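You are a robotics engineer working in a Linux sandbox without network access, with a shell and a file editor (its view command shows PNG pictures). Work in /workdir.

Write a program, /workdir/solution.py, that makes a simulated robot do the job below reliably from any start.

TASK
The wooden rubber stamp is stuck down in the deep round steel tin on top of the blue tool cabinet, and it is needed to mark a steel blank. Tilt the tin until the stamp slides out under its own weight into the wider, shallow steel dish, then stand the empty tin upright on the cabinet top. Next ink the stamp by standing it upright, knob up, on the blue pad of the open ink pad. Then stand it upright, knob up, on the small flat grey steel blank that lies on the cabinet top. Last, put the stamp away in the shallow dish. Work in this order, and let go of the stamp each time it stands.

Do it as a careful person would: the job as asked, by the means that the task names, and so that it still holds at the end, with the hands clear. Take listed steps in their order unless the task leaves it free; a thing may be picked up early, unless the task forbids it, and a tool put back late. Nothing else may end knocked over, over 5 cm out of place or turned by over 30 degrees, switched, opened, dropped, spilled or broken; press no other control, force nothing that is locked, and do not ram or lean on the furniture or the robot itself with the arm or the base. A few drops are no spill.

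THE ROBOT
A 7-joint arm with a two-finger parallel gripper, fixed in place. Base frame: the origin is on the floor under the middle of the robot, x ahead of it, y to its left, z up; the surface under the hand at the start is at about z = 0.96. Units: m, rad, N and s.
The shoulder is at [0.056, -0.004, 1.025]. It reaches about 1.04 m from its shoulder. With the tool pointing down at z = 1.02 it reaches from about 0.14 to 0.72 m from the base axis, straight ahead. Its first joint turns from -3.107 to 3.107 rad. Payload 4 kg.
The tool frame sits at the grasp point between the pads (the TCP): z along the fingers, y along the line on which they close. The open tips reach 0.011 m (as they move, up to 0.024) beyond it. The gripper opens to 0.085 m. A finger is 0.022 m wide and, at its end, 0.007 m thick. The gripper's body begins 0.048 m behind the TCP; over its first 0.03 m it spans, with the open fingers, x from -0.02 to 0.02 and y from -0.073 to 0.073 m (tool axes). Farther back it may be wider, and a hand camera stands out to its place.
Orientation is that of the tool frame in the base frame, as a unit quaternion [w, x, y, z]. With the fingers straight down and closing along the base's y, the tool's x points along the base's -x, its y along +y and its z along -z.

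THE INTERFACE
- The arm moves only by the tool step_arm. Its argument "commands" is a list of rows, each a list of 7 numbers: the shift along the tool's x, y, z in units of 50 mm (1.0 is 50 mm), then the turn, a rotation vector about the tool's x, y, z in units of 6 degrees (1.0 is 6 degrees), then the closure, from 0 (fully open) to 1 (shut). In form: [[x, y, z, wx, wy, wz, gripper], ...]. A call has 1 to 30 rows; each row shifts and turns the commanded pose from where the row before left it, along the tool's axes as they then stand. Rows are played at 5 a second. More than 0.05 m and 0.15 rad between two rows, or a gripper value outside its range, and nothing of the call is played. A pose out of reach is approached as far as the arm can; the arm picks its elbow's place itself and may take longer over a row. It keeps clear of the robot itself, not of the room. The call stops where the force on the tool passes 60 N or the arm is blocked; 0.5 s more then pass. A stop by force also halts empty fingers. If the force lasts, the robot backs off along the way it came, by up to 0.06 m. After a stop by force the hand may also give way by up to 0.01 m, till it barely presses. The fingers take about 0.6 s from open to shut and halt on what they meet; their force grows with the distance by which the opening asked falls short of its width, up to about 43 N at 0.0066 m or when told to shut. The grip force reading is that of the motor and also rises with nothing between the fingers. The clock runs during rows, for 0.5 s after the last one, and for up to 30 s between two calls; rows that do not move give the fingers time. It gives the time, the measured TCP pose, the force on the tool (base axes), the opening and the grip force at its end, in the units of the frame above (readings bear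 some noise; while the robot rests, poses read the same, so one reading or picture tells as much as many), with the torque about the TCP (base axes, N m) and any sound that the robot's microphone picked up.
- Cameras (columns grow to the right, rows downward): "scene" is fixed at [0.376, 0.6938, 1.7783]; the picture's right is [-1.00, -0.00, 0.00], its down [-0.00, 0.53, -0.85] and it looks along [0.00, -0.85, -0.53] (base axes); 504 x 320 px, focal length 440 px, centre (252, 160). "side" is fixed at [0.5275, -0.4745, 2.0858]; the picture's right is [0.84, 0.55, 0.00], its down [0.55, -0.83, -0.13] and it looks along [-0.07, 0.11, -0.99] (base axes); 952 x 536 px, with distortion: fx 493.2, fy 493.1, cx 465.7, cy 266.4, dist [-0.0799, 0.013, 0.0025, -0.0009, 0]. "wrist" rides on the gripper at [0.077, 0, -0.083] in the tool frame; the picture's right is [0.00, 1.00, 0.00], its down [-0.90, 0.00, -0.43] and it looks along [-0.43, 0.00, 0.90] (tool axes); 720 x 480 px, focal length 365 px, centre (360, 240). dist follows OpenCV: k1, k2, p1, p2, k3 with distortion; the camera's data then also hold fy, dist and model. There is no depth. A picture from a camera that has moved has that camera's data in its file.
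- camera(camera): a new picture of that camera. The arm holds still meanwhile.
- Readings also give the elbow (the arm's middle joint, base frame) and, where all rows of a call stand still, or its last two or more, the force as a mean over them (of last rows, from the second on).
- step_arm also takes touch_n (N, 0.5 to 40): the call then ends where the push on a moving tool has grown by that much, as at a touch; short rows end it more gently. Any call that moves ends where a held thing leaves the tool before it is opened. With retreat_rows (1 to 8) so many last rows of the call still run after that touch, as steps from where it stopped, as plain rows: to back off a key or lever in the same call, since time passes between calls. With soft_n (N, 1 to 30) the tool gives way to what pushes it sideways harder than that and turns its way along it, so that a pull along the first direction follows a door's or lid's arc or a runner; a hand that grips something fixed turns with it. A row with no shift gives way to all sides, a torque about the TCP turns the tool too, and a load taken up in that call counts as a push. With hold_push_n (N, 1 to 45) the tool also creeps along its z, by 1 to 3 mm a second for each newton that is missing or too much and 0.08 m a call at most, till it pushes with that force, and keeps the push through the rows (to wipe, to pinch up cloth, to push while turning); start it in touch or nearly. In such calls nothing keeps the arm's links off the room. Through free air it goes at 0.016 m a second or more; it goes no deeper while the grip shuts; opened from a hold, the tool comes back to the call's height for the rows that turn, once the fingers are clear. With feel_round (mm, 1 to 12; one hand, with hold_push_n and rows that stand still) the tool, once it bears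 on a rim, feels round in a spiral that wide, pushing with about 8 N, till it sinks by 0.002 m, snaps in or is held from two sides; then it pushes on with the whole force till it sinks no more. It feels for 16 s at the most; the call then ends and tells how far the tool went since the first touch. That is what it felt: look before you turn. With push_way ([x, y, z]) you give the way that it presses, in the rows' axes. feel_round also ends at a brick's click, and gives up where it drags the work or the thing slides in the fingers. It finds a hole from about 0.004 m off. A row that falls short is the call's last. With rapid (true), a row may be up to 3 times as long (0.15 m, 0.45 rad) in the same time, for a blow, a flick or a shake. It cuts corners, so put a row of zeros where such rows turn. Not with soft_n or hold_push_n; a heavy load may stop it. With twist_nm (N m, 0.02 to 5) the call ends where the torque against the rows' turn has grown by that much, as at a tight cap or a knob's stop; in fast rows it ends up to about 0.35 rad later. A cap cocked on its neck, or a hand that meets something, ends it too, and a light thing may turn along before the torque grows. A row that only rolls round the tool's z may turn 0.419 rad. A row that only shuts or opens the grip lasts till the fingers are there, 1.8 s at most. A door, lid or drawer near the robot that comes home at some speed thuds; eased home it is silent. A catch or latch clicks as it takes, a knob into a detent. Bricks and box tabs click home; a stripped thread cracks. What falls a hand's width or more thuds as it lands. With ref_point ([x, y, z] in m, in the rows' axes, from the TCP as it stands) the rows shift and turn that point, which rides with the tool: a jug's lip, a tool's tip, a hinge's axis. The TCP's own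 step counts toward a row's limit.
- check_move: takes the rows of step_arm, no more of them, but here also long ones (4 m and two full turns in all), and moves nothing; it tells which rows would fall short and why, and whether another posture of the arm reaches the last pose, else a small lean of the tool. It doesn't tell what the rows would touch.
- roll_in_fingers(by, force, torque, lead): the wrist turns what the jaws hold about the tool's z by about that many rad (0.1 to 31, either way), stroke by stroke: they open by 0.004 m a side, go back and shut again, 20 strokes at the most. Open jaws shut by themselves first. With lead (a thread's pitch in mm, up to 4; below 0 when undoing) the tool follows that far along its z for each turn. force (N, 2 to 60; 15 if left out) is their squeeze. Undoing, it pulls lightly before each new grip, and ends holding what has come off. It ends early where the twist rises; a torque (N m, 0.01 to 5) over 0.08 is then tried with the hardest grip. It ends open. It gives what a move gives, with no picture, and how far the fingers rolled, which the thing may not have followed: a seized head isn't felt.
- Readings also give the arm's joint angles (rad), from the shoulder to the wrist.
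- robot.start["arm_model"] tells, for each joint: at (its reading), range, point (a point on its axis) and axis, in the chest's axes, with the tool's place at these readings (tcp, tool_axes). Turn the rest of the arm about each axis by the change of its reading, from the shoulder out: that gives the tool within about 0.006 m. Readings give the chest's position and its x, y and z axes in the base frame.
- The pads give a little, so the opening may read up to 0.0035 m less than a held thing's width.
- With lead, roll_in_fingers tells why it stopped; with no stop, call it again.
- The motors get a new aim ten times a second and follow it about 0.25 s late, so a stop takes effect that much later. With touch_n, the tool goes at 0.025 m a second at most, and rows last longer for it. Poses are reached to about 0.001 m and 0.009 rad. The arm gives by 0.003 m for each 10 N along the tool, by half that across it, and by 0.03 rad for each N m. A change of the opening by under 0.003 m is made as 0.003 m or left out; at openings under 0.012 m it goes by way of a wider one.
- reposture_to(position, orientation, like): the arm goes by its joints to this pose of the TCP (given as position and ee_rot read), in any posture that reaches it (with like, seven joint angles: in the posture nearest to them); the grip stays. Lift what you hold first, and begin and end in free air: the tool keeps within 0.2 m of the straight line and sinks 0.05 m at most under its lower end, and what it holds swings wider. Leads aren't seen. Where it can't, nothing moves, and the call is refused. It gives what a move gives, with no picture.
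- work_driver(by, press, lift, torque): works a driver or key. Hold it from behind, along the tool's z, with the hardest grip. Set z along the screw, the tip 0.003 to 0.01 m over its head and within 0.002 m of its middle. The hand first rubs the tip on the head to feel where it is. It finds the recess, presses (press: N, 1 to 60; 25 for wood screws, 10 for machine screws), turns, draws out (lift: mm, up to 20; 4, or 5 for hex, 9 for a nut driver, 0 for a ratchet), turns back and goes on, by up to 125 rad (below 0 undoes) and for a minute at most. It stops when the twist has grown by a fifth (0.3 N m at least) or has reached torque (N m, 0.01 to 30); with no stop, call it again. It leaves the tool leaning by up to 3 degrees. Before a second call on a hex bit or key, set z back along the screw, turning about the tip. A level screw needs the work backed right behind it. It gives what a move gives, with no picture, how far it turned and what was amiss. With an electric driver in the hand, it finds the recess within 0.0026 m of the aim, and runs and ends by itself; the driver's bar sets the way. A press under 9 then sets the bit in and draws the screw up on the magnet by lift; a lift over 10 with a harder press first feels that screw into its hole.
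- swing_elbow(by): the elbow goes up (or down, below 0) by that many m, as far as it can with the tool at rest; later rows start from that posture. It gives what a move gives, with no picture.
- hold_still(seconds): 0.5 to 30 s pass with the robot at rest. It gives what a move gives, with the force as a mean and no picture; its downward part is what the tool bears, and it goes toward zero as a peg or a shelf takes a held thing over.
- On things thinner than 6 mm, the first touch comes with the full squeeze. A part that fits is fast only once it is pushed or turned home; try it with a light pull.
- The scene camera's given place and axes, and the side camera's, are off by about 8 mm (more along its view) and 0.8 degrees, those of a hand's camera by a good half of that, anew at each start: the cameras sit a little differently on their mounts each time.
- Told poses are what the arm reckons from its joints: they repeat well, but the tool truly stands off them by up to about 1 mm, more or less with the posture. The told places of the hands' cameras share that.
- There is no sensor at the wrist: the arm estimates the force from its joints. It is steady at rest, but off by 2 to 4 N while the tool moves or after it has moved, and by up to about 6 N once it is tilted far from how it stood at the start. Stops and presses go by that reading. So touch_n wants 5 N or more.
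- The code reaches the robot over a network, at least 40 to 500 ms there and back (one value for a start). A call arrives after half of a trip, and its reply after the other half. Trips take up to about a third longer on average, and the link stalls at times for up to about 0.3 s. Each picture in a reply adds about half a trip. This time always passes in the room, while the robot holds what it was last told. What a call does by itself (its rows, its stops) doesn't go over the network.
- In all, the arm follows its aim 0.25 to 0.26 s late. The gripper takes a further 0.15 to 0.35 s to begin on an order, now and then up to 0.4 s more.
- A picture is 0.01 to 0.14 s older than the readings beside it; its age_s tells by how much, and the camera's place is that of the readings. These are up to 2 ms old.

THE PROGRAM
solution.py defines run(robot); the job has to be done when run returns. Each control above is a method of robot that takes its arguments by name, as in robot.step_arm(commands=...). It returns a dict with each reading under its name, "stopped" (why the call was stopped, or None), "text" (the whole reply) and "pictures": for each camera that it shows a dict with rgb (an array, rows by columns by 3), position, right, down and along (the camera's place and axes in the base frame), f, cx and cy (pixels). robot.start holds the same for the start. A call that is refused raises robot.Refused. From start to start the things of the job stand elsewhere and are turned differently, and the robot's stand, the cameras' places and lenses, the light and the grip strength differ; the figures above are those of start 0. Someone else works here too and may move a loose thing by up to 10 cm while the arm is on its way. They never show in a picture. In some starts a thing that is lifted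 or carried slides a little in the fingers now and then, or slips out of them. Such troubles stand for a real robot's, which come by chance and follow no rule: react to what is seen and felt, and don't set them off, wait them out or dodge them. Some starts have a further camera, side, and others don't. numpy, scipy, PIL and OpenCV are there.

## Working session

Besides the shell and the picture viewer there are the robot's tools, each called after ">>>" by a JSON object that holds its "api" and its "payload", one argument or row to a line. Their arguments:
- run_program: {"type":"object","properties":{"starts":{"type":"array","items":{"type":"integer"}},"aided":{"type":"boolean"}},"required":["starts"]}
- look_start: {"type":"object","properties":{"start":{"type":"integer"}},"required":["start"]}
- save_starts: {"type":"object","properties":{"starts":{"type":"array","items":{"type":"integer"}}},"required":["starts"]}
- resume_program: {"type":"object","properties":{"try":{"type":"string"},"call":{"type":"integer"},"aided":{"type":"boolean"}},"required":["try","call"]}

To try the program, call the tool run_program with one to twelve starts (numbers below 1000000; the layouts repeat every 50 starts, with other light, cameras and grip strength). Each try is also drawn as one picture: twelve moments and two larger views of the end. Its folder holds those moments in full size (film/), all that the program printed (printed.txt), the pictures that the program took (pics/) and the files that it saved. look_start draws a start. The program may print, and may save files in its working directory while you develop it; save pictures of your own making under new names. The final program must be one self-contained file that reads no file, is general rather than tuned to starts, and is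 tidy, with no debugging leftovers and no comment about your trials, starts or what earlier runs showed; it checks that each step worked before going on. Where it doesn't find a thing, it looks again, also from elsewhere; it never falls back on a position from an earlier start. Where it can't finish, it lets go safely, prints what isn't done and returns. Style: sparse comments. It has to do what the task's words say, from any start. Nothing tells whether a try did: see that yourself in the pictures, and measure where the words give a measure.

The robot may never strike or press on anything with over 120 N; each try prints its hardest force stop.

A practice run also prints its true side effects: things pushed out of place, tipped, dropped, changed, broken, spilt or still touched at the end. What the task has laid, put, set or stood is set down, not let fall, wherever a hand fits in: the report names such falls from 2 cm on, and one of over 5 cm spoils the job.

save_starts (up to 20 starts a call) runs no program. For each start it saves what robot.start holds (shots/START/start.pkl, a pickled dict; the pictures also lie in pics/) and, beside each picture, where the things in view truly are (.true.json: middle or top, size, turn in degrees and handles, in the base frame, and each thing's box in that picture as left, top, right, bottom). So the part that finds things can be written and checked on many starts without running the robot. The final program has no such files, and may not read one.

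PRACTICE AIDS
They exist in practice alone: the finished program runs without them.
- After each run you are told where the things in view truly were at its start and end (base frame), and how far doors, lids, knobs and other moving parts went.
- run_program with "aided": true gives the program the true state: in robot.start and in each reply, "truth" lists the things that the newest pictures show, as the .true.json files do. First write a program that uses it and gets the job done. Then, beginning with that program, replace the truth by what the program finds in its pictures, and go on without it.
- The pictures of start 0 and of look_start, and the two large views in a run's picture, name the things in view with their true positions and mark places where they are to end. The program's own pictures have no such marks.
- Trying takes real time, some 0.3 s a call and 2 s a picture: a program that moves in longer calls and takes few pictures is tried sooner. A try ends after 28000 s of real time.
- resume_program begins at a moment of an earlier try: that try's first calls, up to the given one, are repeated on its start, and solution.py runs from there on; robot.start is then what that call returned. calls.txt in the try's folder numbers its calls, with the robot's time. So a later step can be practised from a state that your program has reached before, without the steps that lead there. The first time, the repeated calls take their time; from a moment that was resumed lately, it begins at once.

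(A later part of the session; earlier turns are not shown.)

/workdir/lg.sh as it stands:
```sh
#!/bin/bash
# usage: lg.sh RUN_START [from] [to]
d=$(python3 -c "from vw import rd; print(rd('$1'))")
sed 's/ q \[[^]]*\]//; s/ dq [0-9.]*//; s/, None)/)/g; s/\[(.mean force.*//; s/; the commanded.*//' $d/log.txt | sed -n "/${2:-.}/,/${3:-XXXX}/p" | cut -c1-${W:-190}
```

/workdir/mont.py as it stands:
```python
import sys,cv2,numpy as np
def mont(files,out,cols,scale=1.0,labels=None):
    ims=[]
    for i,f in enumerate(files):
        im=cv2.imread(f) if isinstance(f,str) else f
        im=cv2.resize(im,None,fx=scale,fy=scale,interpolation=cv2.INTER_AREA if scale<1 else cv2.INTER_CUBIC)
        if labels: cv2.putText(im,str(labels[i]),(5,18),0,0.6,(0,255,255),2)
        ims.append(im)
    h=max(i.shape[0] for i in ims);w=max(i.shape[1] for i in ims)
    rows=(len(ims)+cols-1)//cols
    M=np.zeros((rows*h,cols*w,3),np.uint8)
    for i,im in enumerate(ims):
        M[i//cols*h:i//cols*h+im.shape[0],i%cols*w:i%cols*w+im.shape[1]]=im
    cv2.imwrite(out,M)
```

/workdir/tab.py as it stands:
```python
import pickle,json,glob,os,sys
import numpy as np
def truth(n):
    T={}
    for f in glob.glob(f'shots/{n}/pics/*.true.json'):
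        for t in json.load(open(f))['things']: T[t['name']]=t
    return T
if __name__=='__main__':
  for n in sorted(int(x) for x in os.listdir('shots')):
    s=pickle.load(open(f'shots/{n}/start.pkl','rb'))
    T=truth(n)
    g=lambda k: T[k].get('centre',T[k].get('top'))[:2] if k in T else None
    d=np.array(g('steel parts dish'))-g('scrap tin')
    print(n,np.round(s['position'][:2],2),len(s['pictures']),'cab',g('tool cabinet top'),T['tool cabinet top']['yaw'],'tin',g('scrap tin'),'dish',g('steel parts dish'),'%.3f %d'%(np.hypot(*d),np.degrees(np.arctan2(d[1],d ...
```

```bash
cd /workdir && cat tq.py && tail -20 tq_dish.txt && ./lg.sh 26_441 | grep -n -E '!!|STEP|grip ' | head -60
```

```text
from tp import *
def sim(n):
    a,room,view=world(n); out=f'{n}:'; rng=np.random.default_rng(n+1000)
    d=room.things['dish'][:3,3]; untw(a,room); q0=a.q.copy(); fails=[]
    for yaw in np.arange(0,360,30)+rng.uniform(0,30):
        off=rng.uniform(0,0.02); pd=yaw*DEG; o=pd+rng.normal()*.7
        S=resting(d[0]+off*np.cos(o),d[1]+off*np.sin(o),pd,TOP+DISH_FLOOR)[1]; room.things['stamp']=S
        a.q=q0; a.T=a.kin.chain(q0)[0]; a.width=OPEN
        way=plan_look(room,a,hand_balls(OPEN),view,LOOKING_DOWN,along(S,.035),.07,.21,UP); go(a,way)
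        aims=[standing_goals(room,'pad'),spare_goals(room,S,True),spare_goals(room,S,False)]
        for last in (0,1):
            for j,(h,goals) in enumerate([(KNOB,g) for g in aims]+[(NECK,aims[2])]):
                p=plan_pick(room,a,h,*goals)
                if p: break
            if p: break
            untw(a,room)
        out+=f' {j}{"u"*last}' if p else f' X({wrap(pd-bearing(d))/DEG:.0f},{off*1000:.0f})'
    return out
if __name__=='__main__':
    from multiprocessing import Pool
    ns=[int(x) for x in sys.argv[1:]] or range(50)
    with Pool(2) as P:
        for o in P.imap(sim,ns): print(o,flush=True)
30 dish k1 r13 | 0[325/1 c0.29 k1.8]0s 30>60 s0
31 dish k2 r26 | 0[132/1 c0.36 k2.3]0s 38>68 s0
32 dish k1 r45 | 0[97/1 c0.45 k2.7]0s 30>60 s0
33 dish k1 r31 | 0[191/1 c0.33 k2.2]0s 30>60 s0
34 dish k1 r30 | 0[152/1 c0.43 k2.0]0s 30>60 s0
35 dish k1 r42 | 0[154/4 c0.25 k2.5]1s 15>75 s0
36 dish k1 r13 | 0[418/1 c0.42 k1.7]0s 30>60 s0
37 dish k1 r42 | 0[8/6 c0.14 k5.0]1s 21>75 s0
38 dish k1 r34 | 0[237/1 c0.28 k2.3]0s 22>68 s0
39 dish k1 r37 | 0[206/1 c0.54 k2.6]0s 27>68 s0
40 dish k1 r50 | 2[18/2 c0.28 k3.1]1s 17>17 s2 | 0[147/1 c0.56 k1.6]0s 30>60 s0
41 dish k2 r40 | 1[41/9 c0.09 k3.4]4s 40>67 s1 | 0[1259/1 c0.46 k0.4]0s 0>0 s0
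42 dish k1 r35 | 0[10/4 c0.17 k4.7]1s 15>90 s0
43 dish k1 r27 | 0[90/1 c0.22 k2.9]0s 8>82 s0
44 dish k1 r21 | 0[15/5 c0.19 k3.6]1s 17>82 s0
45 dish k1 r44 | 2[12/1 c0.33 k2.8]0s 21>21 s2 | 0[61/5 c0.15 k2.6]1s 30>60 s0
46 dish k2 r23 | 0[133/1 c0.26 k2.4]0s 45>60 s0
47 dish k2 r26 | 2[71/10 c0.07 k2.1]1s 0>0 s2 | 0[156/1 c0.33 k2.4]0s 38>68 s0
48 dish k1 r38 | 0[34/1 c0.22 k3.8]0s 8>82 s0
49 dish k1 r32 | 0[30/1 c0.27 k3.7]0s 27>67 s0
2:STEP find the things 0.0
24:STEP pour the stamp into the dish 11.4
34:  grip 0.03 0.03 0.0 [2.9, -1.0, 2.6] 
39:  grip 0.0 0.007 37.6 [2.4, -2.6, 3.4] 
70:STEP stand the tin on the cabinet 76.5
81:  grip 0.03 0.03 0.2 [3.1, -2.0, 1.6] 
83:  grip 0.085 0.085 0.2 [3.0, -2.9, 2.6] 
91:STEP ink the stamp 98.9
108:  grip 0.043 0.043 0.0 [2.0, -0.8, 2.7] 
113:  grip 0.0 0.031 36.9 [1.5, 0.2, 1.3] 
127:  grip 0.049 0.049 0.1 [3.2, -2.0, 2.8] 
129:  grip 0.085 0.085 0.0 [3.4, -0.9, 3.3] 
138:STEP stand the stamp on the blank 158.0
146:  grip 0.043 0.043 0.0 [1.6, 1.4, -0.4] 
151:  grip 0.0 0.031 37.2 [1.2, 0.6, -0.2] 
164:  grip 0.049 0.049 0.1 [0.0, 1.4, 0.1] 
166:  grip 0.085 0.085 0.2 [0.7, 0.0, -0.7] 
175:STEP put the stamp in the dish 203.8
185:  grip 0.043 0.043 0.0 [1.9, -1.2, 0.4] 
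190:  grip 0.0 0.031 37.9 [2.0, -0.4, -0.3] 
201:!! the stamp has slipped out of the fingers
204:  grip 0.085 0.085 0.1 [2.1, 0.2, -0.4] 
225:  grip 0.043 0.044 0.1 [2.4, -1.5, 1.8] 
230:  grip 0.0 0.0 30.5 [3.2, -1.4, 2.2] 
231:  grip 0.043 0.043 0.1 [3.1, -1.4, 2.3] 
232:!! the fingers missed the stamp
234:  grip 0.085 0.085 0.0 [3.8, -2.2, 1.6] 
251:  grip 0.043 0.044 0.0 [0.3, 1.5, -1.5] 
256:  grip 0.0 0.031 37.8 [1.9, 3.3, -1.5] 
269:  grip 0.049 0.049 0.0 [1.9, 0.0, -1.3] 
271:  grip 0.085 0.085 0.0 [1.4, 1.6, -1.8] 
281:!! Done.
```

```bash
cd /workdir && cat vw.py chk.py sm.sh lg.sh
```

```text
import sys,glob,pickle,cv2,numpy as np
from mont import mont
def rd(k):
    k=str(k)
    if '_' in k:
        a,b=k.split('_'); return f'runs/{int(a):03d}_start{b}'
    return glob.glob(f'runs/{int(k):03d}_*')[0]
if __name__=='__main__':
    d=rd(sys.argv[1]); fs=sorted(glob.glob(d+'/pics/*wrist.png'))
    fs=[f for f in fs if not f.split('/')[-1].startswith('000')]
    idx=[int(x) for x in sys.argv[2:]] or range(1,len(fs)+1)
    cols=5 if len(idx)>12 else 4 if len(idx)>6 else 3 if len(idx)>4 else 2
    mont([fs[i-1] for i in idx],'v/m1.png',cols,{5:.5,4:.62,3:.8,2:1}[cols],list(idx))
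"""montage of the program's own pictures: stamp poured, on pad, on blank, put away"""
import sys,glob,json,cv2,numpy as np,lib0
from lib0 import *
from tab import truth
from PIL import Image
rows=[]
for d in sorted(glob.glob(f'runs/{int(sys.argv[1]):03d}_*')):
    if sys.argv[2:] and d.split('start')[1] not in sys.argv[2:]: continue
    n=int(d.split('start')[1]); Tr=truth(n%50)
    P={}
    for k,v in (('pad','ink pad'),('blank','short steel blank'),('dish','steel parts dish')):
        t=Tr[v]; T=standing(*t['centre'][:2],t['yaw']*DEG); P[k]=T@shift(0,-0.036,0) if k=='pad' else T
    V=[]
    for f in sorted(glob.glob(d+'/pics/*wrist.png')):
        j=json.load(open(f[:-4]+'.json')) if glob.glob(f[:-4]+'.json') else None
        if j is None: continue
        j['rgb']=np.array(Image.open(f).convert('RGB')); V.append((int(f.split('/')[-1][:3]),View(j)))
    tiles=[]; after=0
    for k,h in (('dish',0.03),('pad',0.07),('blank',0.065),('dish',0.07)):
        p=along(P[k],h); best=None
        for i,v in (V[::-1] if len(tiles)==3 else V):
            if i<=after: continue
            dist=norm(p-v.T[:3,3]); uv=v.project(p)
            if not(0.16<dist<0.34 and 100<uv[0]<620 and 40<uv[1]<400): continue
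            w=warmth(v,np.ones(3,np.float32)); r=int((0.03 if h<0.05 else 0.008)*v.focal[0]/dist); u=uv.astype(int)
            big=int(0.07*v.focal[0]/dist); bg=np.percentile(w[max(u[1]-big,0):u[1]+big,max(u[0]-big,0):u[0]+big],30)
            frac=(w[max(u[1]-r,0):u[1]+r,u[0]-r:u[0]+r]>bg+0.1).mean()
            tcp=v.T@np.array([0,0.033,0.108,1])
            if frac>(0.2 if h<0.05 else 0.7) and (h<0.05 or (norm(tcp[:3]-p)>0.055 and v.T[2,2]<-0.7 and w[u[1],u[0]]>0.1)): best=(i,v,v.project(along(P[k],0.03)),dist); break
        if best is None: tiles.append(np.zeros((160,160,3),np.uint8)); continue
        i,v,uv,dist=best; after=i; s=int(0.19*v.focal[0]/dist)
        im=cv2.resize(cv2.getRectSubPix(v.rgb.astype(np.uint8),(s,s),tuple(map(float,uv))),(160,160),interpolation=cv2.INTER_AREA)[...,::-1].copy()
        cv2.putText(im,f'{n} #{i}',(2,14),0,0.5,(0,255,255),1); tiles.append(im)
    rows.append(np.hstack(tiles))
rows+=[0*rows[0]]*(len(rows)%2)
h=len(rows)//2
cv2.imwrite('v/m1.png',np.hstack([np.vstack(rows[:h]),np.vstack(rows[h:])]))
#!/bin/bash
# one-line summaries of a batch
for d in $(ls -d runs/$(printf %03d $1)_* | sort -t t -k3 -n); do n=${d##*start}; echo -n "$n: "; grep -E 'STEP|touched|margin|!!|MOVED|reposture' $d/log.txt | sed 's/STEP \([a-z]*\) .* \([0-9]*\)\..*/\1@\2/; s/touched at \(-*[0-9]*\).*/t\1/; s/margin \([a-z]\)[a-z]* \[\(-*[0-9]*\)[.0-9]*, \(-*[0-9]*\)[.0-9]*\] \([0-9]*\).*/\1(\2,\3,\4)/; s/reposture.*/RP/; s/ has slipped out of the fingers/ SLIP/; s/!! /!/; s/the //g' | tr -s ' \n' ' '; echo; done
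#!/bin/bash
# usage: lg.sh RUN_START [from] [to]
d=$(python3 -c "from vw import rd; print(rd('$1'))")
sed 's/ q \[[^]]*\]//; s/ dq [0-9.]*//; s/, None)/)/g; s/\[(.mean force.*//; s/; the commanded.*//' $d/log.txt | sed -n "/${2:-.}/,/${3:-XXXX}/p" | cut -c1-${W:-190}
```

```bash
cd /workdir && W=230 ./lg.sh 26_441 'STEP put' | sed -n 20,85p; cat runs/026_start441/calls.txt | tail -45 | cut -c1-150
```

```text
  choose plan_set_down 22 tried 1 comfort 0.275 cost 0.081
  move 12 t 227.7 at [0.477, 0.065, 1.08] miss 1.0 0.01 F [1.6, 0.6, -0.4] w 0.031
picture 28 ('p tin', [0.602, 0.234, 0.997], -49.0, 0) ('stamp', [0.477, 0.065, 1.045], 166.0, 3, [[0.476, 0.066, 1.066]])
  stamp fit [0.479, 0.066, 1.047] [0.479, 0.065, 1.069] tilt 0 yaw -14 xz 0.007 q 0.907 [3303, 3156, 3158, 3097, 3090, 3114, 3160, 2955, 3037]
  find dish [0.479, 0.065] 0.0 0.971
  move 2 t 229.8 at [0.476, 0.067, 1.07] miss 1.3 0.004 F [1.9, 0.0, -1.3] w 0.031
  move 19 t 231.5 at [0.476, 0.066, 1.075] miss 23.9 0.007 F [1.3, 0.2, 14.9] w 0.0 stopped in row 5: the force on the tool changed by as much as was asked
!! the stamp has slipped out of the fingers
  move 4 t 232.6 at [0.476, 0.066, 1.089] miss 11.5 0.009 F [1.3, -0.2, 0.1] w 0.0 stopped in row 4: the held thing left the tool
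  move 4 t 234.0 at [0.476, 0.067, 1.09] miss 0.5 0.002 F [2.1, 0.2, -0.3] w 0.0
  grip 0.085 0.085 0.1 [2.1, 0.2, -0.4] 
  choose plan_look 398 tried 1 comfort 0.36 cost 0.231
  move 22 t 240.7 at [0.476, 0.097, 1.087] miss 0.7 0.003 F [1.2, 0.6, 1.7] w 0.085
picture 29 ('p tin', [0.602, 0.234, 0.997], -49.0, 0) ('stamp', [0.472, 0.068, 1.013], 155.0, 0, [[0.472, 0.068, 1.035]])
  find dish [0.477, 0.065] 0.0 0.949
  stamp fit [0.462, 0.076, 1.032] [0.481, 0.063, 1.031] tilt 93 yaw 56 xz 0.043 q 0.383 [3369, 3441, 3048]
  stamp fit [0.462, 0.075, 1.032] [0.48, 0.063, 1.028] tilt 102 yaw 52 xz 0.306 q 0.488 [3847, 3841, 3828, 3840, 3812, 3735]
  stamp fit [0.462, 0.075, 1.036] [0.481, 0.063, 1.036] tilt 89 yaw 56 xz -0.035 q 0.379 [1280, 3862, 2972]
  stamp fit [0.463, 0.075, 1.035] [0.481, 0.063, 1.031] tilt 100 yaw 61 xz -0.431 q 0.469 [4371, 4372, 4365, 4366, 4347, 4208]
  stamp fit [0.45, 0.078, 1.023] [0.436, 0.083, 1.039] tilt 41 yaw 157 xz -0.657 q 0.486 [2566, 1422, 1869]
  stamp fit [0.453, 0.08, 1.024] [0.44, 0.09, 1.039] tilt 47 yaw 151 xz -0.732 q 0.533 [3302, 3220, 3196, 3061, 3075, 1986]
  choose plan_look 398 tried 1 comfort 0.29 cost 0.166
  move 7 t 247.1 at [0.469, 0.094, 1.123] miss 1.0 0.007 F [2.2, 0.3, 1.7] w 0.085
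picture 30 ('p tin', [0.602, 0.234, 0.997], -49.0, 0) ('stamp', [0.472, 0.068, 1.013], 155.0, 0, [[0.472, 0.068, 1.035]])
  find pad [0.444, -0.12] 49.0 0.722
  find dish [0.478, 0.065] 0.0 0.96
  find blank [0.362, 0.192] 5.0 0.705
  find dish [0.478, 0.065] 0.0 0.96
  choose plan_pick 1500 tried 1 comfort 0.275 cost 0.662
  move 17 t 254.1 at [0.452, 0.094, 1.112] miss 0.5 0.002 F [3.2, -2.0, 1.8] w 0.085
  move 17 t 258.1 at [0.434, 0.093, 1.1] miss 0.8 0.007 F [3.2, -1.5, 1.7] w 0.085
  grip 0.043 0.044 0.1 [2.4, -1.5, 1.8] 
picture 31 ('p tin', [0.602, 0.234, 0.997], -49.0, 0) ('stamp', [0.472, 0.068, 1.013], 155.0, 0, [[0.472, 0.068, 1.035]])
  stamp fit [0.453, 0.081, 1.024] [0.441, 0.092, 1.038] tilt 48 yaw 150 xz -0.743 q 0.5 [4521, 4012, 4057, 3717, 3785, 1218]
  move 1 t 261.8 at [0.435, 0.095, 1.086] miss 0.4 0.005 F [2.4, -0.7, 2.2] w 0.044
  move 6 t 263.8 at [0.435, 0.094, 1.05] miss 0.9 0.008 F [3.1, -1.3, 2.2] w 0.044
  grip 0.0 0.0 30.5 [3.2, -1.4, 2.2] 
  grip 0.043 0.043 0.1 [3.1, -1.4, 2.3] 
!! the fingers missed the stamp
  move 4 t 268.3 at [0.435, 0.095, 1.103] miss 0.9 0.003 F [3.9, -2.1, 1.6] w 0.043
  grip 0.085 0.085 0.0 [3.8, -2.2, 1.6] 
  choose plan_look 390 tried 1 comfort 0.309 cost 0.185
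  move 20 t 274.8 at [0.45, 0.049, 1.113] miss 0.4 0.002 F [1.2, 0.6, -0.7] w 0.085
picture 32 ('p tin', [0.602, 0.234, 0.997], -49.0, 0) ('stamp', [0.472, 0.068, 1.013], 155.0, 0, [[0.472, 0.068, 1.035]])
  find pad [0.465, -0.095] 138.0 0.317
  find dish [0.476, 0.066] 0.0 0.962
  find blank [0.354, 0.199] 4.0 0.98
  stamp fit [0.472, 0.069, 1.014] [0.472, 0.069, 1.036] tilt 1 yaw 155 xz 0.007 q 0.934 [3360, 1734, 2353]
  choose plan_look 375 tried 1 comfort 0.41 cost 0.122
  move 7 t 280.4 at [0.472, 0.036, 1.124] miss 0.5 0.004 F [1.4, 0.7, -0.8] w 0.085
picture 33 ('p tin', [0.602, 0.234, 0.997], -49.0, 0) ('stamp', [0.472, 0.068, 1.013], 155.0, 0, [[0.472, 0.068, 1.035]])
  find pad [0.467, -0.116] 138.0 0.477
  find dish [0.475, 0.066] 0.0 0.954
  find blank [0.354, 0.199] 4.0 0.982
  find dish [0.475, 0.066] 0.0 0.954
  choose plan_pick 1499 tried 1 comfort 0.258 cost 0.473
  move 8 t 285.6 at [0.474, 0.064, 1.096] miss 0.5 0.009 F [0.4, 1.4, -1.5] w 0.085
  grip 0.043 0.044 0.0 [0.3, 1.5, -1.5] 
picture 34 ('p tin', [0.602, 0.234, 0.997], -49.0, 0) ('stamp', [0.472, 0.068, 1.013], 155.0, 0, [[0.472, 0.068, 1.035]])
  stamp fit [0.471, 0.068, 1.013] [0.472, 0.068, 1.035] tilt 0 yaw 155 xz 0.003 q 0.894 [6078, 5734, 5695, 5400, 5580, 2834]
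  move 1 t 289.0 at [0.473, 0.065, 1.081] miss 1.2 0.004 F [-0.8, 1.3, -1.2] w 0.044
  move 6 t 291.0 at [0.475, 0.064, 1.047] miss 0.6 0.008 F [1.4, 3.0, -2.2] w 0.044
  grip 0.0 0.031 37.8 [1.9, 3.3, -1.5] 
  move 4 t 293.6 at [0.475, 0.065, 1.077] miss 1.1 0.002 F [1.5, 2.2, -2.1] w 0.031
picture 35 ('p tin', [0.602, 0.234, 0.997], -49.0, 0) ('stamp', [0.473, 0.068, 1.043], 155.0, 0, [[0.473, 0.068, 1.064]])
  stamp fit [0.473, 0.068, 1.043] [0.472, 0.069, 1.065] tilt 2 yaw 155 xz -0.037 q 0.85 [2543, 2403, 2397, 2329, 2332, 2373, 2383, 2271, 2289]
93 223.6 s camera
94 227.7 s step_arm
95 227.8 s camera
96 229.8 s step_arm
97 231.5 s step_arm
98 232.6 s step_arm
99 234.0 s step_arm
100 235.6 s step_arm
101 240.7 s step_arm
102 240.7 s camera
103 247.1 s step_arm
104 247.2 s camera
105 254.1 s step_arm
106 258.1 s step_arm
107 259.5 s step_arm
108 259.6 s camera
109 261.8 s step_arm
110 263.8 s step_arm
111 265.7 s step_arm
112 266.9 s step_arm
113 268.3 s step_arm
114 270.1 s step_arm
115 274.8 s step_arm
116 274.9 s camera
117 280.4 s step_arm
118 280.4 s camera
119 285.6 s step_arm
120 286.8 s step_arm
121 286.9 s camera
122 289.0 s step_arm
123 291.0 s step_arm
124 292.2 s step_arm
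125 293.6 s step_arm
126 293.7 s camera
127 296.9 s step_arm
128 296.9 s camera
129 299.1 s step_arm
130 303.4 s step_arm
131 306.1 s step_arm
132 307.3 s step_arm
133 308.9 s step_arm
134 310.3 s step_arm
135 312.4 s step_arm
136 312.5 s camera
137 317.4 s step_arm
```

```bash
cd /workdir && python3 vw.py 26_441 28 29 31 32 && cat src/d_fit.py
```

```text
# ---------------------------------------------------------------- the stamp and the held tin

def box(x, y, z):
    return np.stack(grid([-x, x], [-y, y], z), -1)


STAMP_PARTS = [
    np.vstack([box(0.0283, 0.0133, [0.0025, 0.0163]), box(0.03, 0.0133, [0.004, 0.0145]),
               box(0.0283, 0.015, [0.004, 0.0145])]),
    np.vstack([ring(0.0085, 0.016, 12), ring(0.0066, 0.034, 12)]),
    np.vstack([ring(r, z, 16) for r, z in ((0.0066, 0.034), (0.0137, 0.054), (0.0154, 0.06), (0.0146, 0.066),
                                           (0.0115, 0.071), (0.0075, 0.074), (0.002, 0.0756))])]
STAMP_LABELS = [box(0.025, 0, [0.0045, 0.0155]) + (0, y, 0) for y in (-0.015, 0.015)]
STAMP_POINTS = np.vstack(STAMP_PARTS)
STAMP_MIDDLE = 0.035
TIN_POINTS = np.vstack([ring(TIN_R, z, 36) for z in np.linspace(0, TIN_H, 9)])


def resting(x, y, yaw, z):
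    """The ways in which the stamp rests on a level, with its middle over x, y."""
    sideways = turn(1, np.pi / 2)
    return [standing(x, y, yaw, z + height) @ R @ shift(0, 0, -STAMP_MIDDLE)
            for height, R in ((STAMP_MIDDLE, np.eye(4)), (0.016, sideways @ turn(2, np.pi / 2)),
                              (0.023, turn(1, 105 * DEG)))]


def warmth(view, balance):
    r, g, b = cv2.split(blur(view.rgb * balance, 0.8))
    return (r - b) / (r + g + b + 30)


def wood_spots(view, balance):
    """The middles of up to three wood-coloured patches, the densest first."""
    size = 0.014 * view.focal[0] / (view.T[2, 3] - TOP - 0.03)
    wood = blur(np.clip((warmth(view, balance) - 0.08) / 0.1, 0, 1).astype(np.float32) * view.free, size)
    for _ in range(3):
        _, density, _, uv = cv2.minMaxLoc(wood)
        if density > 0.15:
            yield np.array(uv)
        cv2.circle(wood, uv, int(4 * size), 0, -1)


def wood_in_tin(view, balance, tin):
    mouth = np.vstack([ring(r, TIN_H, int(2000 * r)) for r in np.arange(0.002, 0.05, 0.002)])
    return np.mean(sample(warmth(view, balance), view.project(apply(tin, mouth))) > 0.13) > 0.04


def masked_sum(image, mask):
    return cv2.mean(image, mask)[0] * cv2.countNonZero(mask)


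class Silhouette:
    """Compares the stamp's outline with the wood-coloured part of a picture about a point."""

    def __init__(self, view, balance, point, span=0.085):
        self.view = view
        self.zoom = 1400 * norm(point - view.T[:3, 3]) / view.focal[0]
        size = int(2 * span * 1400)
        self.corner = view.project(point) - size / 2 / self.zoom
        warp = np.c_[np.eye(2), -self.corner] * self.zoom
        warm, self.free = (cv2.warpAffine(a, warp, (size, size)) for a in (warmth(view, balance), view.free))
        core = warm[(warm > 0.1) & (self.free > 0)]
        wood = np.clip(np.percentile(core, 70), 0.16, 0.26) if core.size > 100 else 0.2
        ground = np.clip(np.ma.median(np.ma.array(warm, mask=self.free == 0)).item(), -0.04, 0.04)
        level = ground + 0.43 * (wood - ground)
        self.evidence = np.clip((warm - level) / 0.035, -self.free, 1).astype(np.float32)

    def masks(self, poses):
        """The stamp's silhouettes, with the value 2 on the side that may bear the label."""
        cuts = np.cumsum([len(p) for p in STAMP_PARTS + STAMP_LABELS])[:-1]
        uv = (self.view.project(apply(poses, np.vstack(STAMP_PARTS + STAMP_LABELS))) - self.corner) * self.zoom
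        facing = (inv(poses) @ self.view.T[:, 3])[:, 1] > 0
        for points, side in zip((np.clip(uv, -2000, 2000) * 16).astype(np.int32), facing):
            block, neck, knob, *labels = np.split(points, cuts)
            mask = np.zeros(self.evidence.shape, np.uint8)
            for part, value in ((block, 1), (labels[int(side)], 2), (neck, 1), (knob, 1)):
                cv2.fillConvexPoly(mask, cv2.convexHull(part), value, cv2.LINE_8, 4)
            yield mask

    def match(self, poses):
        return np.array([masked_sum(self.evidence, mask) - min(masked_sum(self.evidence, mask & 2), 0)
                         for mask in self.masks(poses)])

    def quality(self, T, least_seen=0.3):
        wood = next(self.masks(T[None])) & 1
        seen = max(masked_sum(self.free, wood), least_seen * wood.sum(), 1)
        return masked_sum(self.evidence * self.free, wood) / seen


def rolled(T):
    return T @ turn(2, np.array([0, -25, 25, -55, 55, 90]) * DEG)


def fit_stamp(silhouettes, guesses, spread, stiffness, pivot=STAMP_MIDDLE, frame=np.eye(4)):
    """Refine the guesses by shifts and turns along the frame's axes; gives the best pose and its quality."""
    results = []
    for n, guess in enumerate(guesses):
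        at = pose(along(guess, pivot), frame[:3, :3])

        def poses(X):
            return at @ pose(X[:, :3], Rotation.from_rotvec(X[:, 3:]).as_matrix()) @ inv(at) @ guess

        def score(X):
            change = 2 * np.log1p(np.square(X / spread) / 2).sum(-1)
            return sum(s.match(poses(X)) for s in silhouettes) - stiffness * change

        best, value = climb(score, np.zeros(6), spread, 14, 72)
        results.append((value + 3 * stiffness * (n == 0), poses(best[None])[0]))
    T = max(results, key=lambda r: r[0])[1]
    quality = min(s.quality(T) for s in silhouettes)
    log('  stamp fit', along(T, 0.039), along(T, KNOB), 'tilt', round(tilt(T) / DEG), 'yaw', round(bearing(T[:3, 0]) / DEG), 'xz', T[2, 0], 'q', quality, [int(r[0]) for r in results])  #DBG
    return T, quality


def spot_stamp(view, balance, point, level):
    """The stamp's pose from one picture, given a point near its middle and the level that it rests on."""
    silhouette = Silhouette(view, balance, point)
    offsets = np.arange(-0.024, 0.025, 0.008)
    dx, dy, yaw = grid(offsets, offsets, np.arange(0, 360, 15) * DEG)
    guesses = [poses[silhouette.match(poses).argmax()] for poses in resting(point[0] + dx, point[1] + dy, yaw, level)]
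    spread = np.array([0.005, 0.005, 0.002, 0.06, 0.06, 0.15])
    T, quality = fit_stamp([silhouette], guesses, spread, 15.0)
    if quality > 0.3 and tilt(T) > 30 * DEG:
        T, quality = fit_stamp([silhouette], rolled(T), spread * [0.5, 0.5, 0.5, 2, 2, 1], 15.0)
    if tilt(T) < 6 * DEG:
        ray = along(T, STAMP_MIDDLE) - view.T[:3, 3]
        T = pose(ray * np.clip(level - T[2, 3], -0.007, 0.007) / ray[2]) @ T
    return T, silhouette.quality(T, 0.85) * (apply(T, STAMP_POINTS)[:, 2].min() > TOP - 0.008)


def fit_held_stamp(view, balance, held):
    """The stamp's pose in the fingers, where it may have slid or swung about the pads."""
    guess, height = view.hand @ held, along(inv(held), 0.012)[2]
    pivot = pose(along(guess, height), view.hand[:3, :3])
    changes = [*turn(1, np.array([0, -0.5, 0.5, -1.0, 1.0])), *shift(0, 0, np.array([-0.012, 0.01]))]
    guesses = [*(pivot @ np.array(changes) @ inv(pivot) @ guess), *rolled(guess)[1:3]]
    return fit_stamp([Silhouette(view, balance, along(guess, 0.045))], guesses,
                     np.array([0.0012, 0.003, 0.005, 0.2, 0.07, 0.07]), 25.0, height, view.T)


def fit_tin(view, guess, spread, frame):
    """Refine the tin's pose by its rim, with shifts and turns about the frame; gives pose and quality."""
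    rim = ring(TIN_R - 0.001, TIN_H, 90)

    def poses(X):
        return frame @ pose(X[:, :3], Rotation.from_rotvec(X[:, 3:]).as_matrix()) @ inv(frame) @ guess

    def scorer(sigma):
        c, s = edge_field(view.rgb, sigma, 0.04)

        def score(X):
            uv = view.project(apply(poses(X), rim))
            twice = 2 * bearing(np.roll(uv, 1, -2) - np.roll(uv, -1, -2))
            free = sample(view.free, uv)
            agreed = -sample(c, uv) * np.cos(twice) - sample(s, uv) * np.sin(twice)
            return (agreed * free).sum(-1) / np.maximum(free.sum(-1), 25) - 0.003 * np.square(X / spread).sum(-1)
        return score

    coarse, fine = scorer(4.0), scorer(1.3)
    starts = [np.zeros(6)] + [climb(coarse, np.zeros(6), k * spread, 10, 400)[0] for k in (0.5, 1.5)]
    best, value = max((climb(fine, x, 0.25 * spread, 12, 160) for x in starts), key=lambda r: r[1])
    log('  tin fit', best[:3] * 1000, best[3:] / DEG, value, 'centre', apply(poses(best[None])[0], [[0, 0, TIN_H / 2]])[0], tilt(poses(best[None])[0]) / DEG)  #DBG
    return poses(best[None])[0], value


def about_middle(turned):
    return shift(0, 0, TIN_H / 2) @ turned @ shift(0, 0, -TIN_H / 2)


def both_ways(tin):
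    """The pose and, if the tin lies on its side, that with mouth and bottom exchanged."""
    return [tin, tin @ about_middle(turn(0, np.pi))] if tilt(tin) > 60 * DEG else [tin]


def tin_contours(view, poses, n):
    """The tin's floor, rim, foot and two sides as lines in the picture, and which of their points are not hidden."""
    eye = (inv(poses) @ view.T[:, 3])[:, :3]
    out, up = np.maximum(norm(eye[:, None, :2]), 1e-3), eye[:, 2:]
    facing = poses @ turn(2, bearing(eye) + np.pi)
    floor, rim, foot = ring(TIN_R - 0.004, 0.004, n), ring(TIN_R - 0.001, TIN_H, n), ring(TIN_R - 0.001, 0.001, n)
    share = (TIN_H - 0.004) / np.maximum(up - 0.004, 1e-3)
    inside = np.hypot(floor[:, 0] - share * (out + floor[:, 0]), (1 - share) * floor[:, 1]) < TIN_R - 0.003
    front = -rim[:, 0] * out > TIN_R ** 2
    lines = [(facing, floor, inside & (share < 1)), (facing, rim, front | (up > TIN_H)),
             (facing, foot, front | (up < 0))]
    side = np.linspace([-TIN_R, 0, 0.008], [-TIN_R, 0, TIN_H - 0.005], n // 5)
    for sign in (-1, 1):
        lines.append((facing @ turn(2, sign * np.arccos(np.minimum(TIN_R / out[:, 0], 1))), side, out > TIN_R + 0.03))
    return [(view.project(apply(T, points)), shown) for T, points, shown in lines]


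def tin_scorer(views, room, sigma, n):
    """A score for how well edges, other than those of the dish and of blue things, follow the tin's contours."""
    dish, fields = apply(room.things["dish"], np.array([ring(DISH_R, DISH_H), ring(DISH_FLOOR_R, DISH_FLOOR)])), []
    for view in views:
        free = view.free * (blur(blueness(view.rgb), 4.0) < 0.1)
        cv2.polylines(free, view.project(dish).round().astype(np.int32), True, 0, 9)
        fields.append((*edge_field(view.rgb, sigma, 0.03), free))

    def score(poses):
        agreed, seen = np.zeros((2, 5, len(poses)))
        for view, (c, s, free) in zip(views, fields):
            for i, (uv, shown) in enumerate(tin_contours(view, poses, n)):
                twice, weight = 2 * bearing(np.gradient(uv, axis=-2)), sample(free, uv) * shown
                agreed[i] -= (weight * (sample(c, uv) * np.cos(twice) + sample(s, uv) * np.sin(twice))).sum(-1)
                seen[i] += weight.sum(-1)
        # The floor's faint edge only tells the mouth from the bottom.
        return (agreed[1:].sum(0) + 0.4 * (agreed[0] - 0.3 * seen[0])) / (seen[1:].sum(0) + n)
    return score


def likely_tins(views, room):
    """The few poses, of all in which the tin could rest on the cabinet, that suit the pictures best."""
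    x, y = grid(np.arange(-0.288, 0.29, 0.012), np.arange(-0.18, 0.19, 0.012))
    turns = np.concatenate([turn(2, np.arange(n) * 2 * np.pi / n) @ turn(1, k * 15 * DEG)
                            for k, n in enumerate((1, 6, 12, 16, 20, 24, 24, 24))])
    heights = TIN_R * np.sin(tilt(turns)) + TIN_H / 2 * np.abs(turns[:, 2, 2])
    poses = room.cabinet @ shift(x, y, heights[:, None]) @ turns[:, None] @ shift(0, 0, -TIN_H / 2)
    values = np.array(list(map(tin_scorer(views, room, 4.0, 16), raised(poses, 0.004)))).ravel()
    poses = poses.reshape(-1, 4, 4)[np.argsort(-values)[:3000]]
    poses = raised(poses, room.lift_needed(poses, TIN_BALLS[::7], -0.006))
    values, best = tin_scorer(views, room, 3.0, 24)(poses), []
    for _ in range(14):
        best.append(poses[values.argmax()])
        values[np.maximum(*(norm(along(poses - best[-1], z)) for z in (0, TIN_H))) < 0.025] = -1
    return best


def fit_fallen_tin(views, room, guesses):
    """The resting pose of the tin that suits the pictures best, starting from the guesses, and its quality."""
    spread = np.array([0.005, 0.005, 0.005, 0.1, 0.1])
    for sigma, scale, keep in ((3.0, 1.0, 4), (1.3, 0.35, 1)):
        match, results = tin_scorer(views, room, sigma, 40), []
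        for guess in guesses:
            def poses(X):
                return pose(X[:, :3]) @ guess @ about_middle(turn(0, X[:, 3]) @ turn(1, X[:, 4]))

            def score(X):
                gap = room.gap(poses(X), TIN_BALLS[::5], ["walls"])
                return match(poses(X)) - 20 * np.maximum(np.abs(gap) - 0.005, 0)

            best, value = climb(score, np.zeros(5), scale * spread)
            results.append((value, poses(best[None])[0]))
        results.sort(key=lambda r: -r[0])
        guesses = [T for _, T in results[:keep]]
    log('  fallen tin', *[(round(float(v), 2), along(T, TIN_H / 2).round(3).tolist(), round(tilt(T) / DEG), round(bearing(T[:3, 2]) / DEG)) for v, T in results])  #DBG
    return guesses[0], results[0][0]
```

View /workdir/v/m1.png

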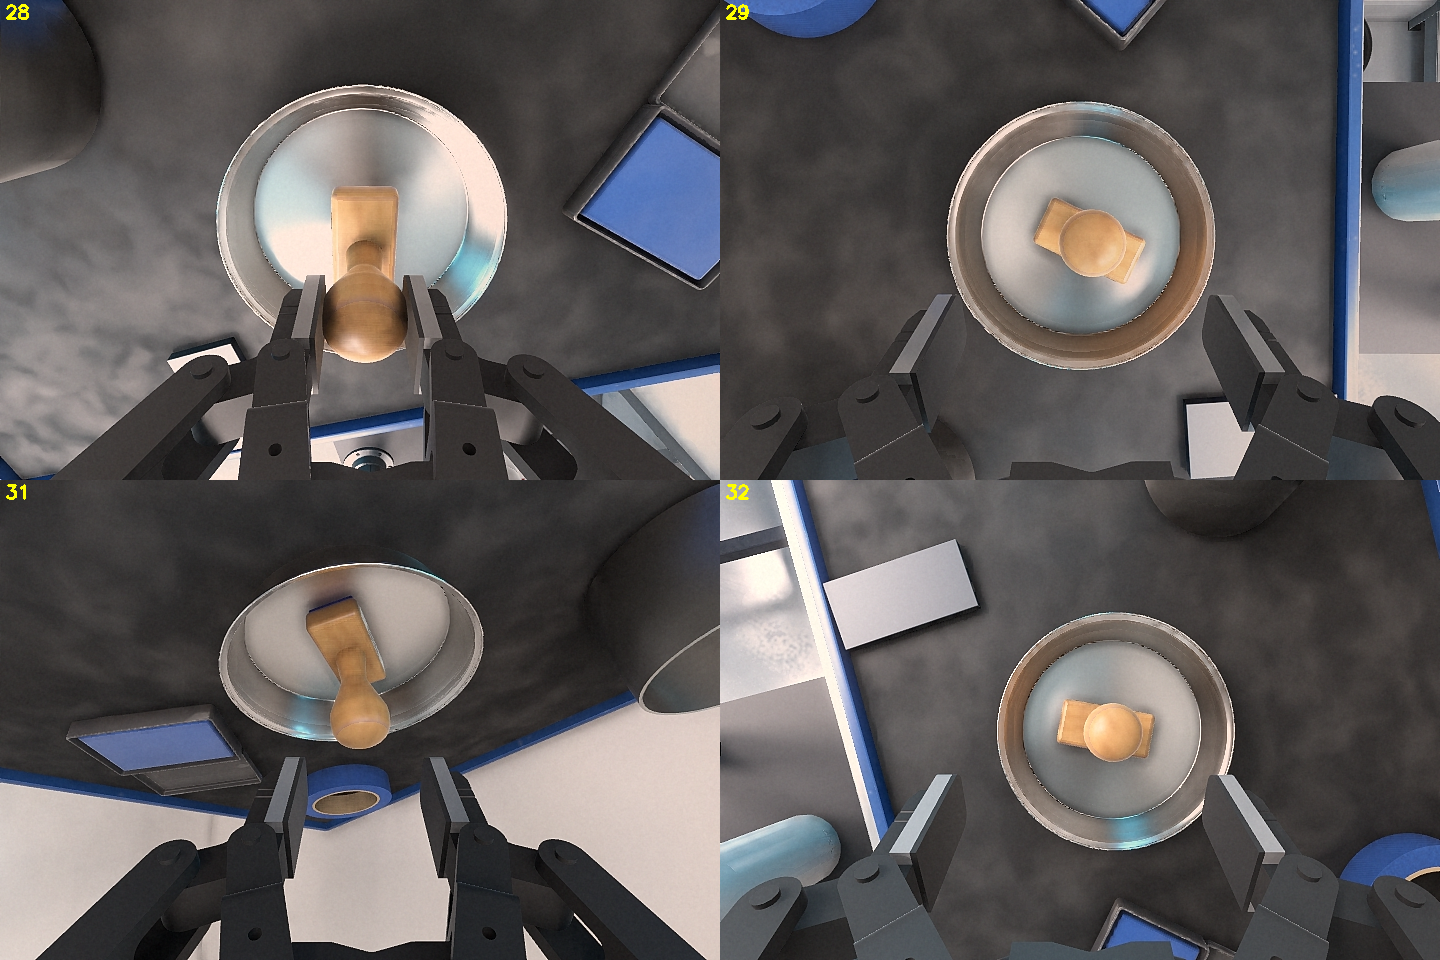

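```bash
cd /workdir && ls runs/026_start441/ && cat sv.py | head -40; cat src/c_vision.py
```

```text
calls.txt
film
film.png
log.txt
pics
printed.txt
shots.pkl
solution.py
import lib0
from lib0 import *
from mont import mont
from vw import rd
def shots(k): return pickle.load(open(rd(k)+'/shots.pkl','rb'))
def V(x):
    pic,mount,told,width=x[:4]
    hand=camera_pose(pic)@inv(told); return View(pic,hand@mount,hand,width)
def tr(x,name='rubber stamp'):
    return next((t for t in x[6] or [] if t['name']==name),None)
def draw(view,T=None,pts=None,mask=True,im=None,col=(0,255,0)):
    if im is None: im=view.rgb[...,::-1].astype(np.uint8).copy()
    if mask: cv2.drawContours(im,cv2.findContours((view.free>0).astype(np.uint8),cv2.RETR_LIST,cv2.CHAIN_APPROX_NONE)[0],-1,(255,0,255),1)
    if T is not None:
      for part in (STAMP_PARTS if pts is None else [pts]):
        uv=view.project(apply(T,part))
        if pts is None: cv2.polylines(im,[cv2.convexHull((uv*16).astype(np.int32))],True,col,1,cv2.LINE_AA,4)
        else:
            for p in uv: cv2.circle(im,(int(p[0]),int(p[1])),1,col,-1)
    return im
def ev(s): return cv2.cvtColor(((s.evidence+1)*127).astype(np.uint8),cv2.COLOR_GRAY2BGR)

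# ---------------------------------------------------------------- pictures

def camera_pose(picture):
    axes = np.c_[picture["right"], picture["down"], picture["along"]]
    return pose(picture["position"], Rotation.from_matrix(axes).as_matrix())


def blur(image, sigma):
    return cv2.GaussianBlur(image, (0, 0), sigma)


def sample(image, uv):
    return ndimage.map_coordinates(image, [uv[..., 1], uv[..., 0]], order=1, mode="constant")


def slopes(image, sigma):
    soft = blur(image, sigma)
    return cv2.Sobel(soft, cv2.CV_32F, 1, 0) / 8, cv2.Sobel(soft, cv2.CV_32F, 0, 1) / 8


def edge_field(rgb, sigma, floor):
    """Cosine and sine of twice the edges' direction, near 1 in size on a clear edge."""
    gx, gy = slopes(np.log(rgb + 15), 0.8)
    c, s = blur((gx * gx - gy * gy).mean(-1), sigma), blur((2 * gx * gy).mean(-1), sigma)
    size = np.hypot(c, s) + floor ** 2
    return c / size, s / size


def blueness(rgb):
    r, g, b = cv2.split(blur(rgb, 0.8))
    return np.clip(((b - np.maximum(r, g)) / (b + 20) - 0.15) / 0.15, 0, 1)


def climb(score, start, spread, rounds=12, count=120):
    """Random search for the best parameters; score takes one candidate per row."""
    rng = np.random.default_rng(0)
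    best, cov = np.array(start, float), np.diag(np.square(spread))
    centre = best
    for _ in range(rounds):
        tries = np.vstack([best, centre, rng.multivariate_normal(centre, cov, count)])
        values = score(tries)
        elite = tries[np.argsort(-values)[:count // 8]]
        cov = 0.35 * cov + 0.65 * (elite - centre).T @ (elite - centre) / len(elite)
        best, centre = elite[0], elite.mean(0)
    return best, values.max()


class View:
    def __init__(self, picture, T=None, hand=None, width=OPEN):
        self.rgb = np.asarray(picture["rgb"], np.float32)
        self.T = camera_pose(picture) if T is None else T
        self.focal = np.array([picture["f"], picture.get("fy", picture["f"])])
        self.centre = np.array([picture["cx"], picture["cy"]]) - 0.5
        self.dist = picture.get("dist")
        self.hand = hand
        self.free = np.zeros(self.rgb.shape[:2], np.float32)
        self.free[3:-3, 3:-3] = 1
        if hand is not None:
            self.mask_fingers(width)

    def mask_fingers(self, width):
        half, tip = width / 2, tip_reach(width)
        for side in (-1, 1):
            for wide, near, far, back, front in ((0.012, -0.0005, 0.0085, 0.04, -0.001),
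                                                 (0.011, 0.007, 0.015, 0.04, 0.005),
                                                 (0.02, -0.002, 0.032, 0.052, 0.036),
                                                 (0.02, -0.004, 0.05, 0.07, 0.046)):
                corners = np.stack(grid([-wide, wide], side * (half + np.array([near, far])),
                                        [tip - back, tip - front]), -1)
                self.hide(apply(self.hand, corners))

    def hide(self, points):
        cv2.fillConvexPoly(self.free, cv2.convexHull(self.project(points).round().astype(np.int32)), 0)

    def past(self, points):
        """This view without the part that the points cover."""
        view = copy.copy(self)
        view.free = self.free.copy()
        view.hide(points)
        return view

    def lens(self, local):
        xy = local[..., :2] / np.maximum(local[..., 2:], 0.01)
        if self.dist is not None:
            k1, k2, p1, p2, k3 = self.dist
            x, y = np.clip(np.moveaxis(xy, -1, 0), -1.5, 1.5)
            r = x * x + y * y
            g = 1 + r * (k1 + r * (k2 + r * k3))
            xy = np.stack([x * g + 2 * p1 * x * y + p2 * (r + 2 * x * x),
                           y * g + 2 * p2 * x * y + p1 * (r + 2 * y * y)], -1)
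        return xy * self.focal + self.centre

    def project(self, points):
        return self.lens((points - self.T[:3, 3]) @ self.T[:3, :3])

    def on_plane(self, uv, z):
        ray = self.T[:3, :3] @ np.r_[(uv - self.centre) / self.focal, 1]
        return self.T[:3, 3] + ray * (z - self.T[2, 3]) / ray[2]

    def from_above(self, x, y, z):
        """The level plane at z, and how much of it is in sight."""
        uv = self.project(np.stack(np.broadcast_arrays(x, y, z), -1)).astype(np.float32)
        rgb = cv2.remap(self.rgb, uv, None, cv2.INTER_LINEAR, borderMode=cv2.BORDER_REPLICATE)
        free = cv2.remap(self.free, uv, None, cv2.INTER_NEAREST)
        return rgb, cv2.erode(free, np.ones((3, 3)))


def calibrate(views, mount):
    """The wrist camera's pose in the tool frame, from the light sides of the open pads."""
    near, far, front, back = 0.0441, 0.0493, 0.0088, -0.026
    points, inward = [], []
    for side in (-1, 1):
        for z in np.linspace(back + 0.002, front - 0.005, 12):
            points += [(0.011, side * near, z), (0.011, side * far, z)]
            inward += [(0, side, 0), (0, -side, 0)]
        for y in np.linspace(near, far, 6)[1:-1]:
            points += [(0.011, side * y, back), (0.011, side * y, front)]
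            inward += [(0, 0, 1), (0, 0, -1)]
    points, inward = np.array(points), np.array(inward)
    red = np.mean([np.log(v.rgb[..., 0] + 15) for v in views], 0)

    def mounts(X):
        return shift(*X[:, :3].T) @ turn(2, X[:, 3]) @ mount

    def score(X, sigma):
        soft = blur(red, sigma)
        inner, outer = (sample(soft, views[0].lens(apply(inv(mounts(X)), points + k * 3e-4 * sigma * inward)))
                        for k in (1, -1))
        return ((inner - outer) / (np.abs(inner - outer) + 0.4)).mean(-1)

    steps = np.arange(-0.015, 0.015, 0.001)
    coarse = np.stack(grid(steps, steps, steps, [0.0]), -1)
    best = coarse[score(coarse, 2.0).argmax()]
    best, value = climb(lambda X: score(X, 1.0), best, [0.0006, 0.0006, 0.0006, 0.005], 20)
    log('calibrated', best * 1000, value)  #DBG
    return mounts(best[None])[0], value


def outline(shape, yaw, grow=0.0):
    """Points and outward normals of a circle (a radius) or a rectangle (two sides)."""
    if np.isscalar(shape):
        normals = ring(1.0, n=160)[:, :2]
        return normals * (shape + grow), normals
    a, b = np.array(shape) / 2 + grow
    u, v = np.linspace(-a, a, 62)[3:-3], np.linspace(-b, b, 42)[3:-3]
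    points = np.r_[np.c_[u, 0 * u + b], np.c_[0 * v + a, v]]
    normals = np.r_[np.c_[0 * u, 0 * u + 1], np.c_[0 * v + 1, 0 * v]]
    R = turn(2, yaw)[:2, :2]
    return np.r_[points, -points] @ R.T, np.r_[normals, -normals] @ R.T


def along_outline(image, points, weights, cell):
    """For every place, the weighted mean of the image at the points about it."""
    n = int(np.abs(points).max() / cell) + 2
    kernel = np.zeros((2 * n + 1, 2 * n + 1), np.float32)
    at = points / cell + n
    base = np.floor(at).astype(int)
    for corner in ((0, 0), (0, 1), (1, 0), (1, 1)):
        share = np.prod(1 - np.abs(base + corner - at), -1)
        np.add.at(kernel, (base[:, 1] + corner[1], base[:, 0] + corner[0]), share * weights / len(points))
    return cv2.filter2D(image, -1, kernel, borderType=cv2.BORDER_CONSTANT)


def best_place(x, y, score, yaws):
    """The pose on the grid with the highest score(yaw), and that score."""
    def peak(yaw):
        values = score(yaw)
        return values.max(), yaw, values.argmax()

    value, yaw, i = max(map(peak, yaws))
    if len(yaws) > 1:
        value, yaw, i = max(map(peak, yaw + (yaws[1] - yaws[0]) * np.linspace(-0.6, 0.6, 7)))
    return standing(x.flat[i], y.flat[i], yaw), float(value)


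def find_cabinet(views, slack):
    """The dark mat in its blue border; the frame's y points away from the robot."""
    cell = 0.006
    x, y = np.meshgrid(np.arange(-0.6, 1.3, cell), np.arange(-1.2, 1.2, cell))
    blue, dark, seen = np.zeros((3,) + x.shape, np.float32)
    for view in views:
        rgb, free = view.from_above(x, y, TOP + 0.008)
        blue += free * blur(cv2.dilate(blueness(rgb), np.ones((slack, slack))), 0.3 + slack / 2)
        dark += free * (1 - blueness(rgb)) * np.clip((130 - rgb.max(-1)) / 40, 0, 1)
        seen += free
    blue, dark = (blue + 0.02) / (seen + 0.1), (dark + 0.06) / (seen + 0.1)

    def score(yaw):
        inside = np.vstack([outline(CABINET, yaw, -g)[0] for g in (0.025, 0.045, 0.1)])
        return along_outline(blue, outline(CABINET, yaw, -0.004)[0], 1, cell) + along_outline(dark, inside, 1, cell)

    T, value = best_place(x, y, score, np.arange(0, 180, 3) * DEG)
    return (T if T[:3, 1] @ T[:3, 3] > 0 else T @ turn(2, np.pi)), value


SHAPES = {"tape": (TAPE_R, TAPE_H), "pad": (PAD, PAD_H), "dish": (DISH_R, DISH_H),
          "tin": (TIN_R - 0.001, TIN_H), "blank": (BLANK, BLANK_H)}


def find(view, name, cabinet, others, near=None, reach=0.0, least_seen=0.7):
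    """Where a thing stands on the cabinet, and how well it matches, from 0 to 1."""
    shape, height = SHAPES[name]
    cell = 0.001 if near is not None and reach < 0.05 else 0.0015
    corners = apply(cabinet, np.stack(grid([-0.34, 0.34], [-0.23, 0.23], [0]), -1))[:, :2]
    low, high = corners.min(0), corners.max(0)
    if near is not None:
        low, high = near[:2, 3] - reach - 0.085, near[:2, 3] + reach + 0.085
    x, y = np.meshgrid(np.arange(low[0], high[0], cell), np.arange(low[1], high[1], cell))
    rgb, free = view.from_above(x, y, TOP + height)
    places = np.stack([x, y, 0 * x], -1)
    inside = np.abs(apply(inv(cabinet), places)[..., :2]) - np.array(CABINET) / 2
    handicap = 2.0 * (inside.max(-1) > (-0.02 if name == "blank" else -0.03))
    if near is not None:
        handicap += 2.0 * (norm(places[..., :2] - near[:2, 3]) > reach)
    for other, T in others.items():
        if other != name and other in SHAPES and list(SHAPES).index(other) < list(SHAPES).index(name):
            handicap += 0.4 * (norm(places[..., :2] - T[:2, 3]) < 0.05)
            if (name, other) == ("blank", "pad"):
                local = np.abs(apply(inv(T), places))
                handicap += 0.25 * (np.hypot(local[..., 0], local[..., 1] - 0.072) < 0.022)
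    sheen = 3.0 if name == "pad" and near is not None and reach < 0.01 else 1.0  # it pales when seen from low down
    blue = np.minimum(sheen * blueness(rgb), 1) * free
    c, s = (f * free for f in edge_field(rgb, 0.0012 / cell, 20 * cell))

    def share(image, yaw, grows):
        points = np.vstack([outline(shape, yaw, grow)[0] for grow in grows])
        return along_outline(image, points, 1, cell) / np.maximum(along_outline(free, points, 1, cell), least_seen)

    def score(yaw):
        points, normals = outline(shape, yaw)
        twice = 2 * bearing(normals)
        seen = np.maximum(along_outline(free, points, 1, cell), least_seen)
        edges = along_outline(c, points, np.cos(twice), cell) + along_outline(s, points, np.sin(twice), cell)
        if name == "tape":
            return 0.6 * share(blue, yaw, (-0.008,)) + 0.4 * edges / seen - share(blue, yaw, (-0.03,)) - handicap
        if name == "pad":
            inside, outside, edge = (share(blue, yaw, grows) for grows in ((-0.004, -0.018), (0.004, 0.008), (-0.001,)))
            return 0.9 * (inside - outside) + 0.15 * (edge - share(blue, yaw, (0.001,))) - handicap
        return edges / seen - along_outline(blue, outline(shape, yaw, -0.008)[0], 0.5, cell) - handicap

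    T, value = best_place(x, y, score, [0.0] if np.isscalar(shape) else np.arange(0, 180, 5) * DEG)
    log('  find', name, T[:2, 3], bearing(T[:3, 0]) / DEG, value)  #DBG
    return T, value


def in_sight(view, name, T):
    """The share of a thing's outline that the picture shows."""
    shape, height = SHAPES[name]
    points = outline(shape, 0.0)[0]
    return sample(view.free, view.project(apply(T, np.c_[points, np.full(len(points), height)]))).mean()


def white_balance(views, cabinet):
    """Gains that make the mat grey."""
    x, y = np.meshgrid(np.arange(-0.28, 0.28, 0.004), np.arange(-0.18, 0.18, 0.004))
    places = np.moveaxis(apply(cabinet, np.stack([x, y, 0 * x], -1)), -1, 0)
    pixels = [rgb[free > 0] for rgb, free in (view.from_above(*places) for view in views)]
    mat = np.median(np.vstack([np.ones((1, 3), np.float32), *pixels]), 0) + 5
    log('mat', mat)  #DBG
    return mat.mean() / mat
```

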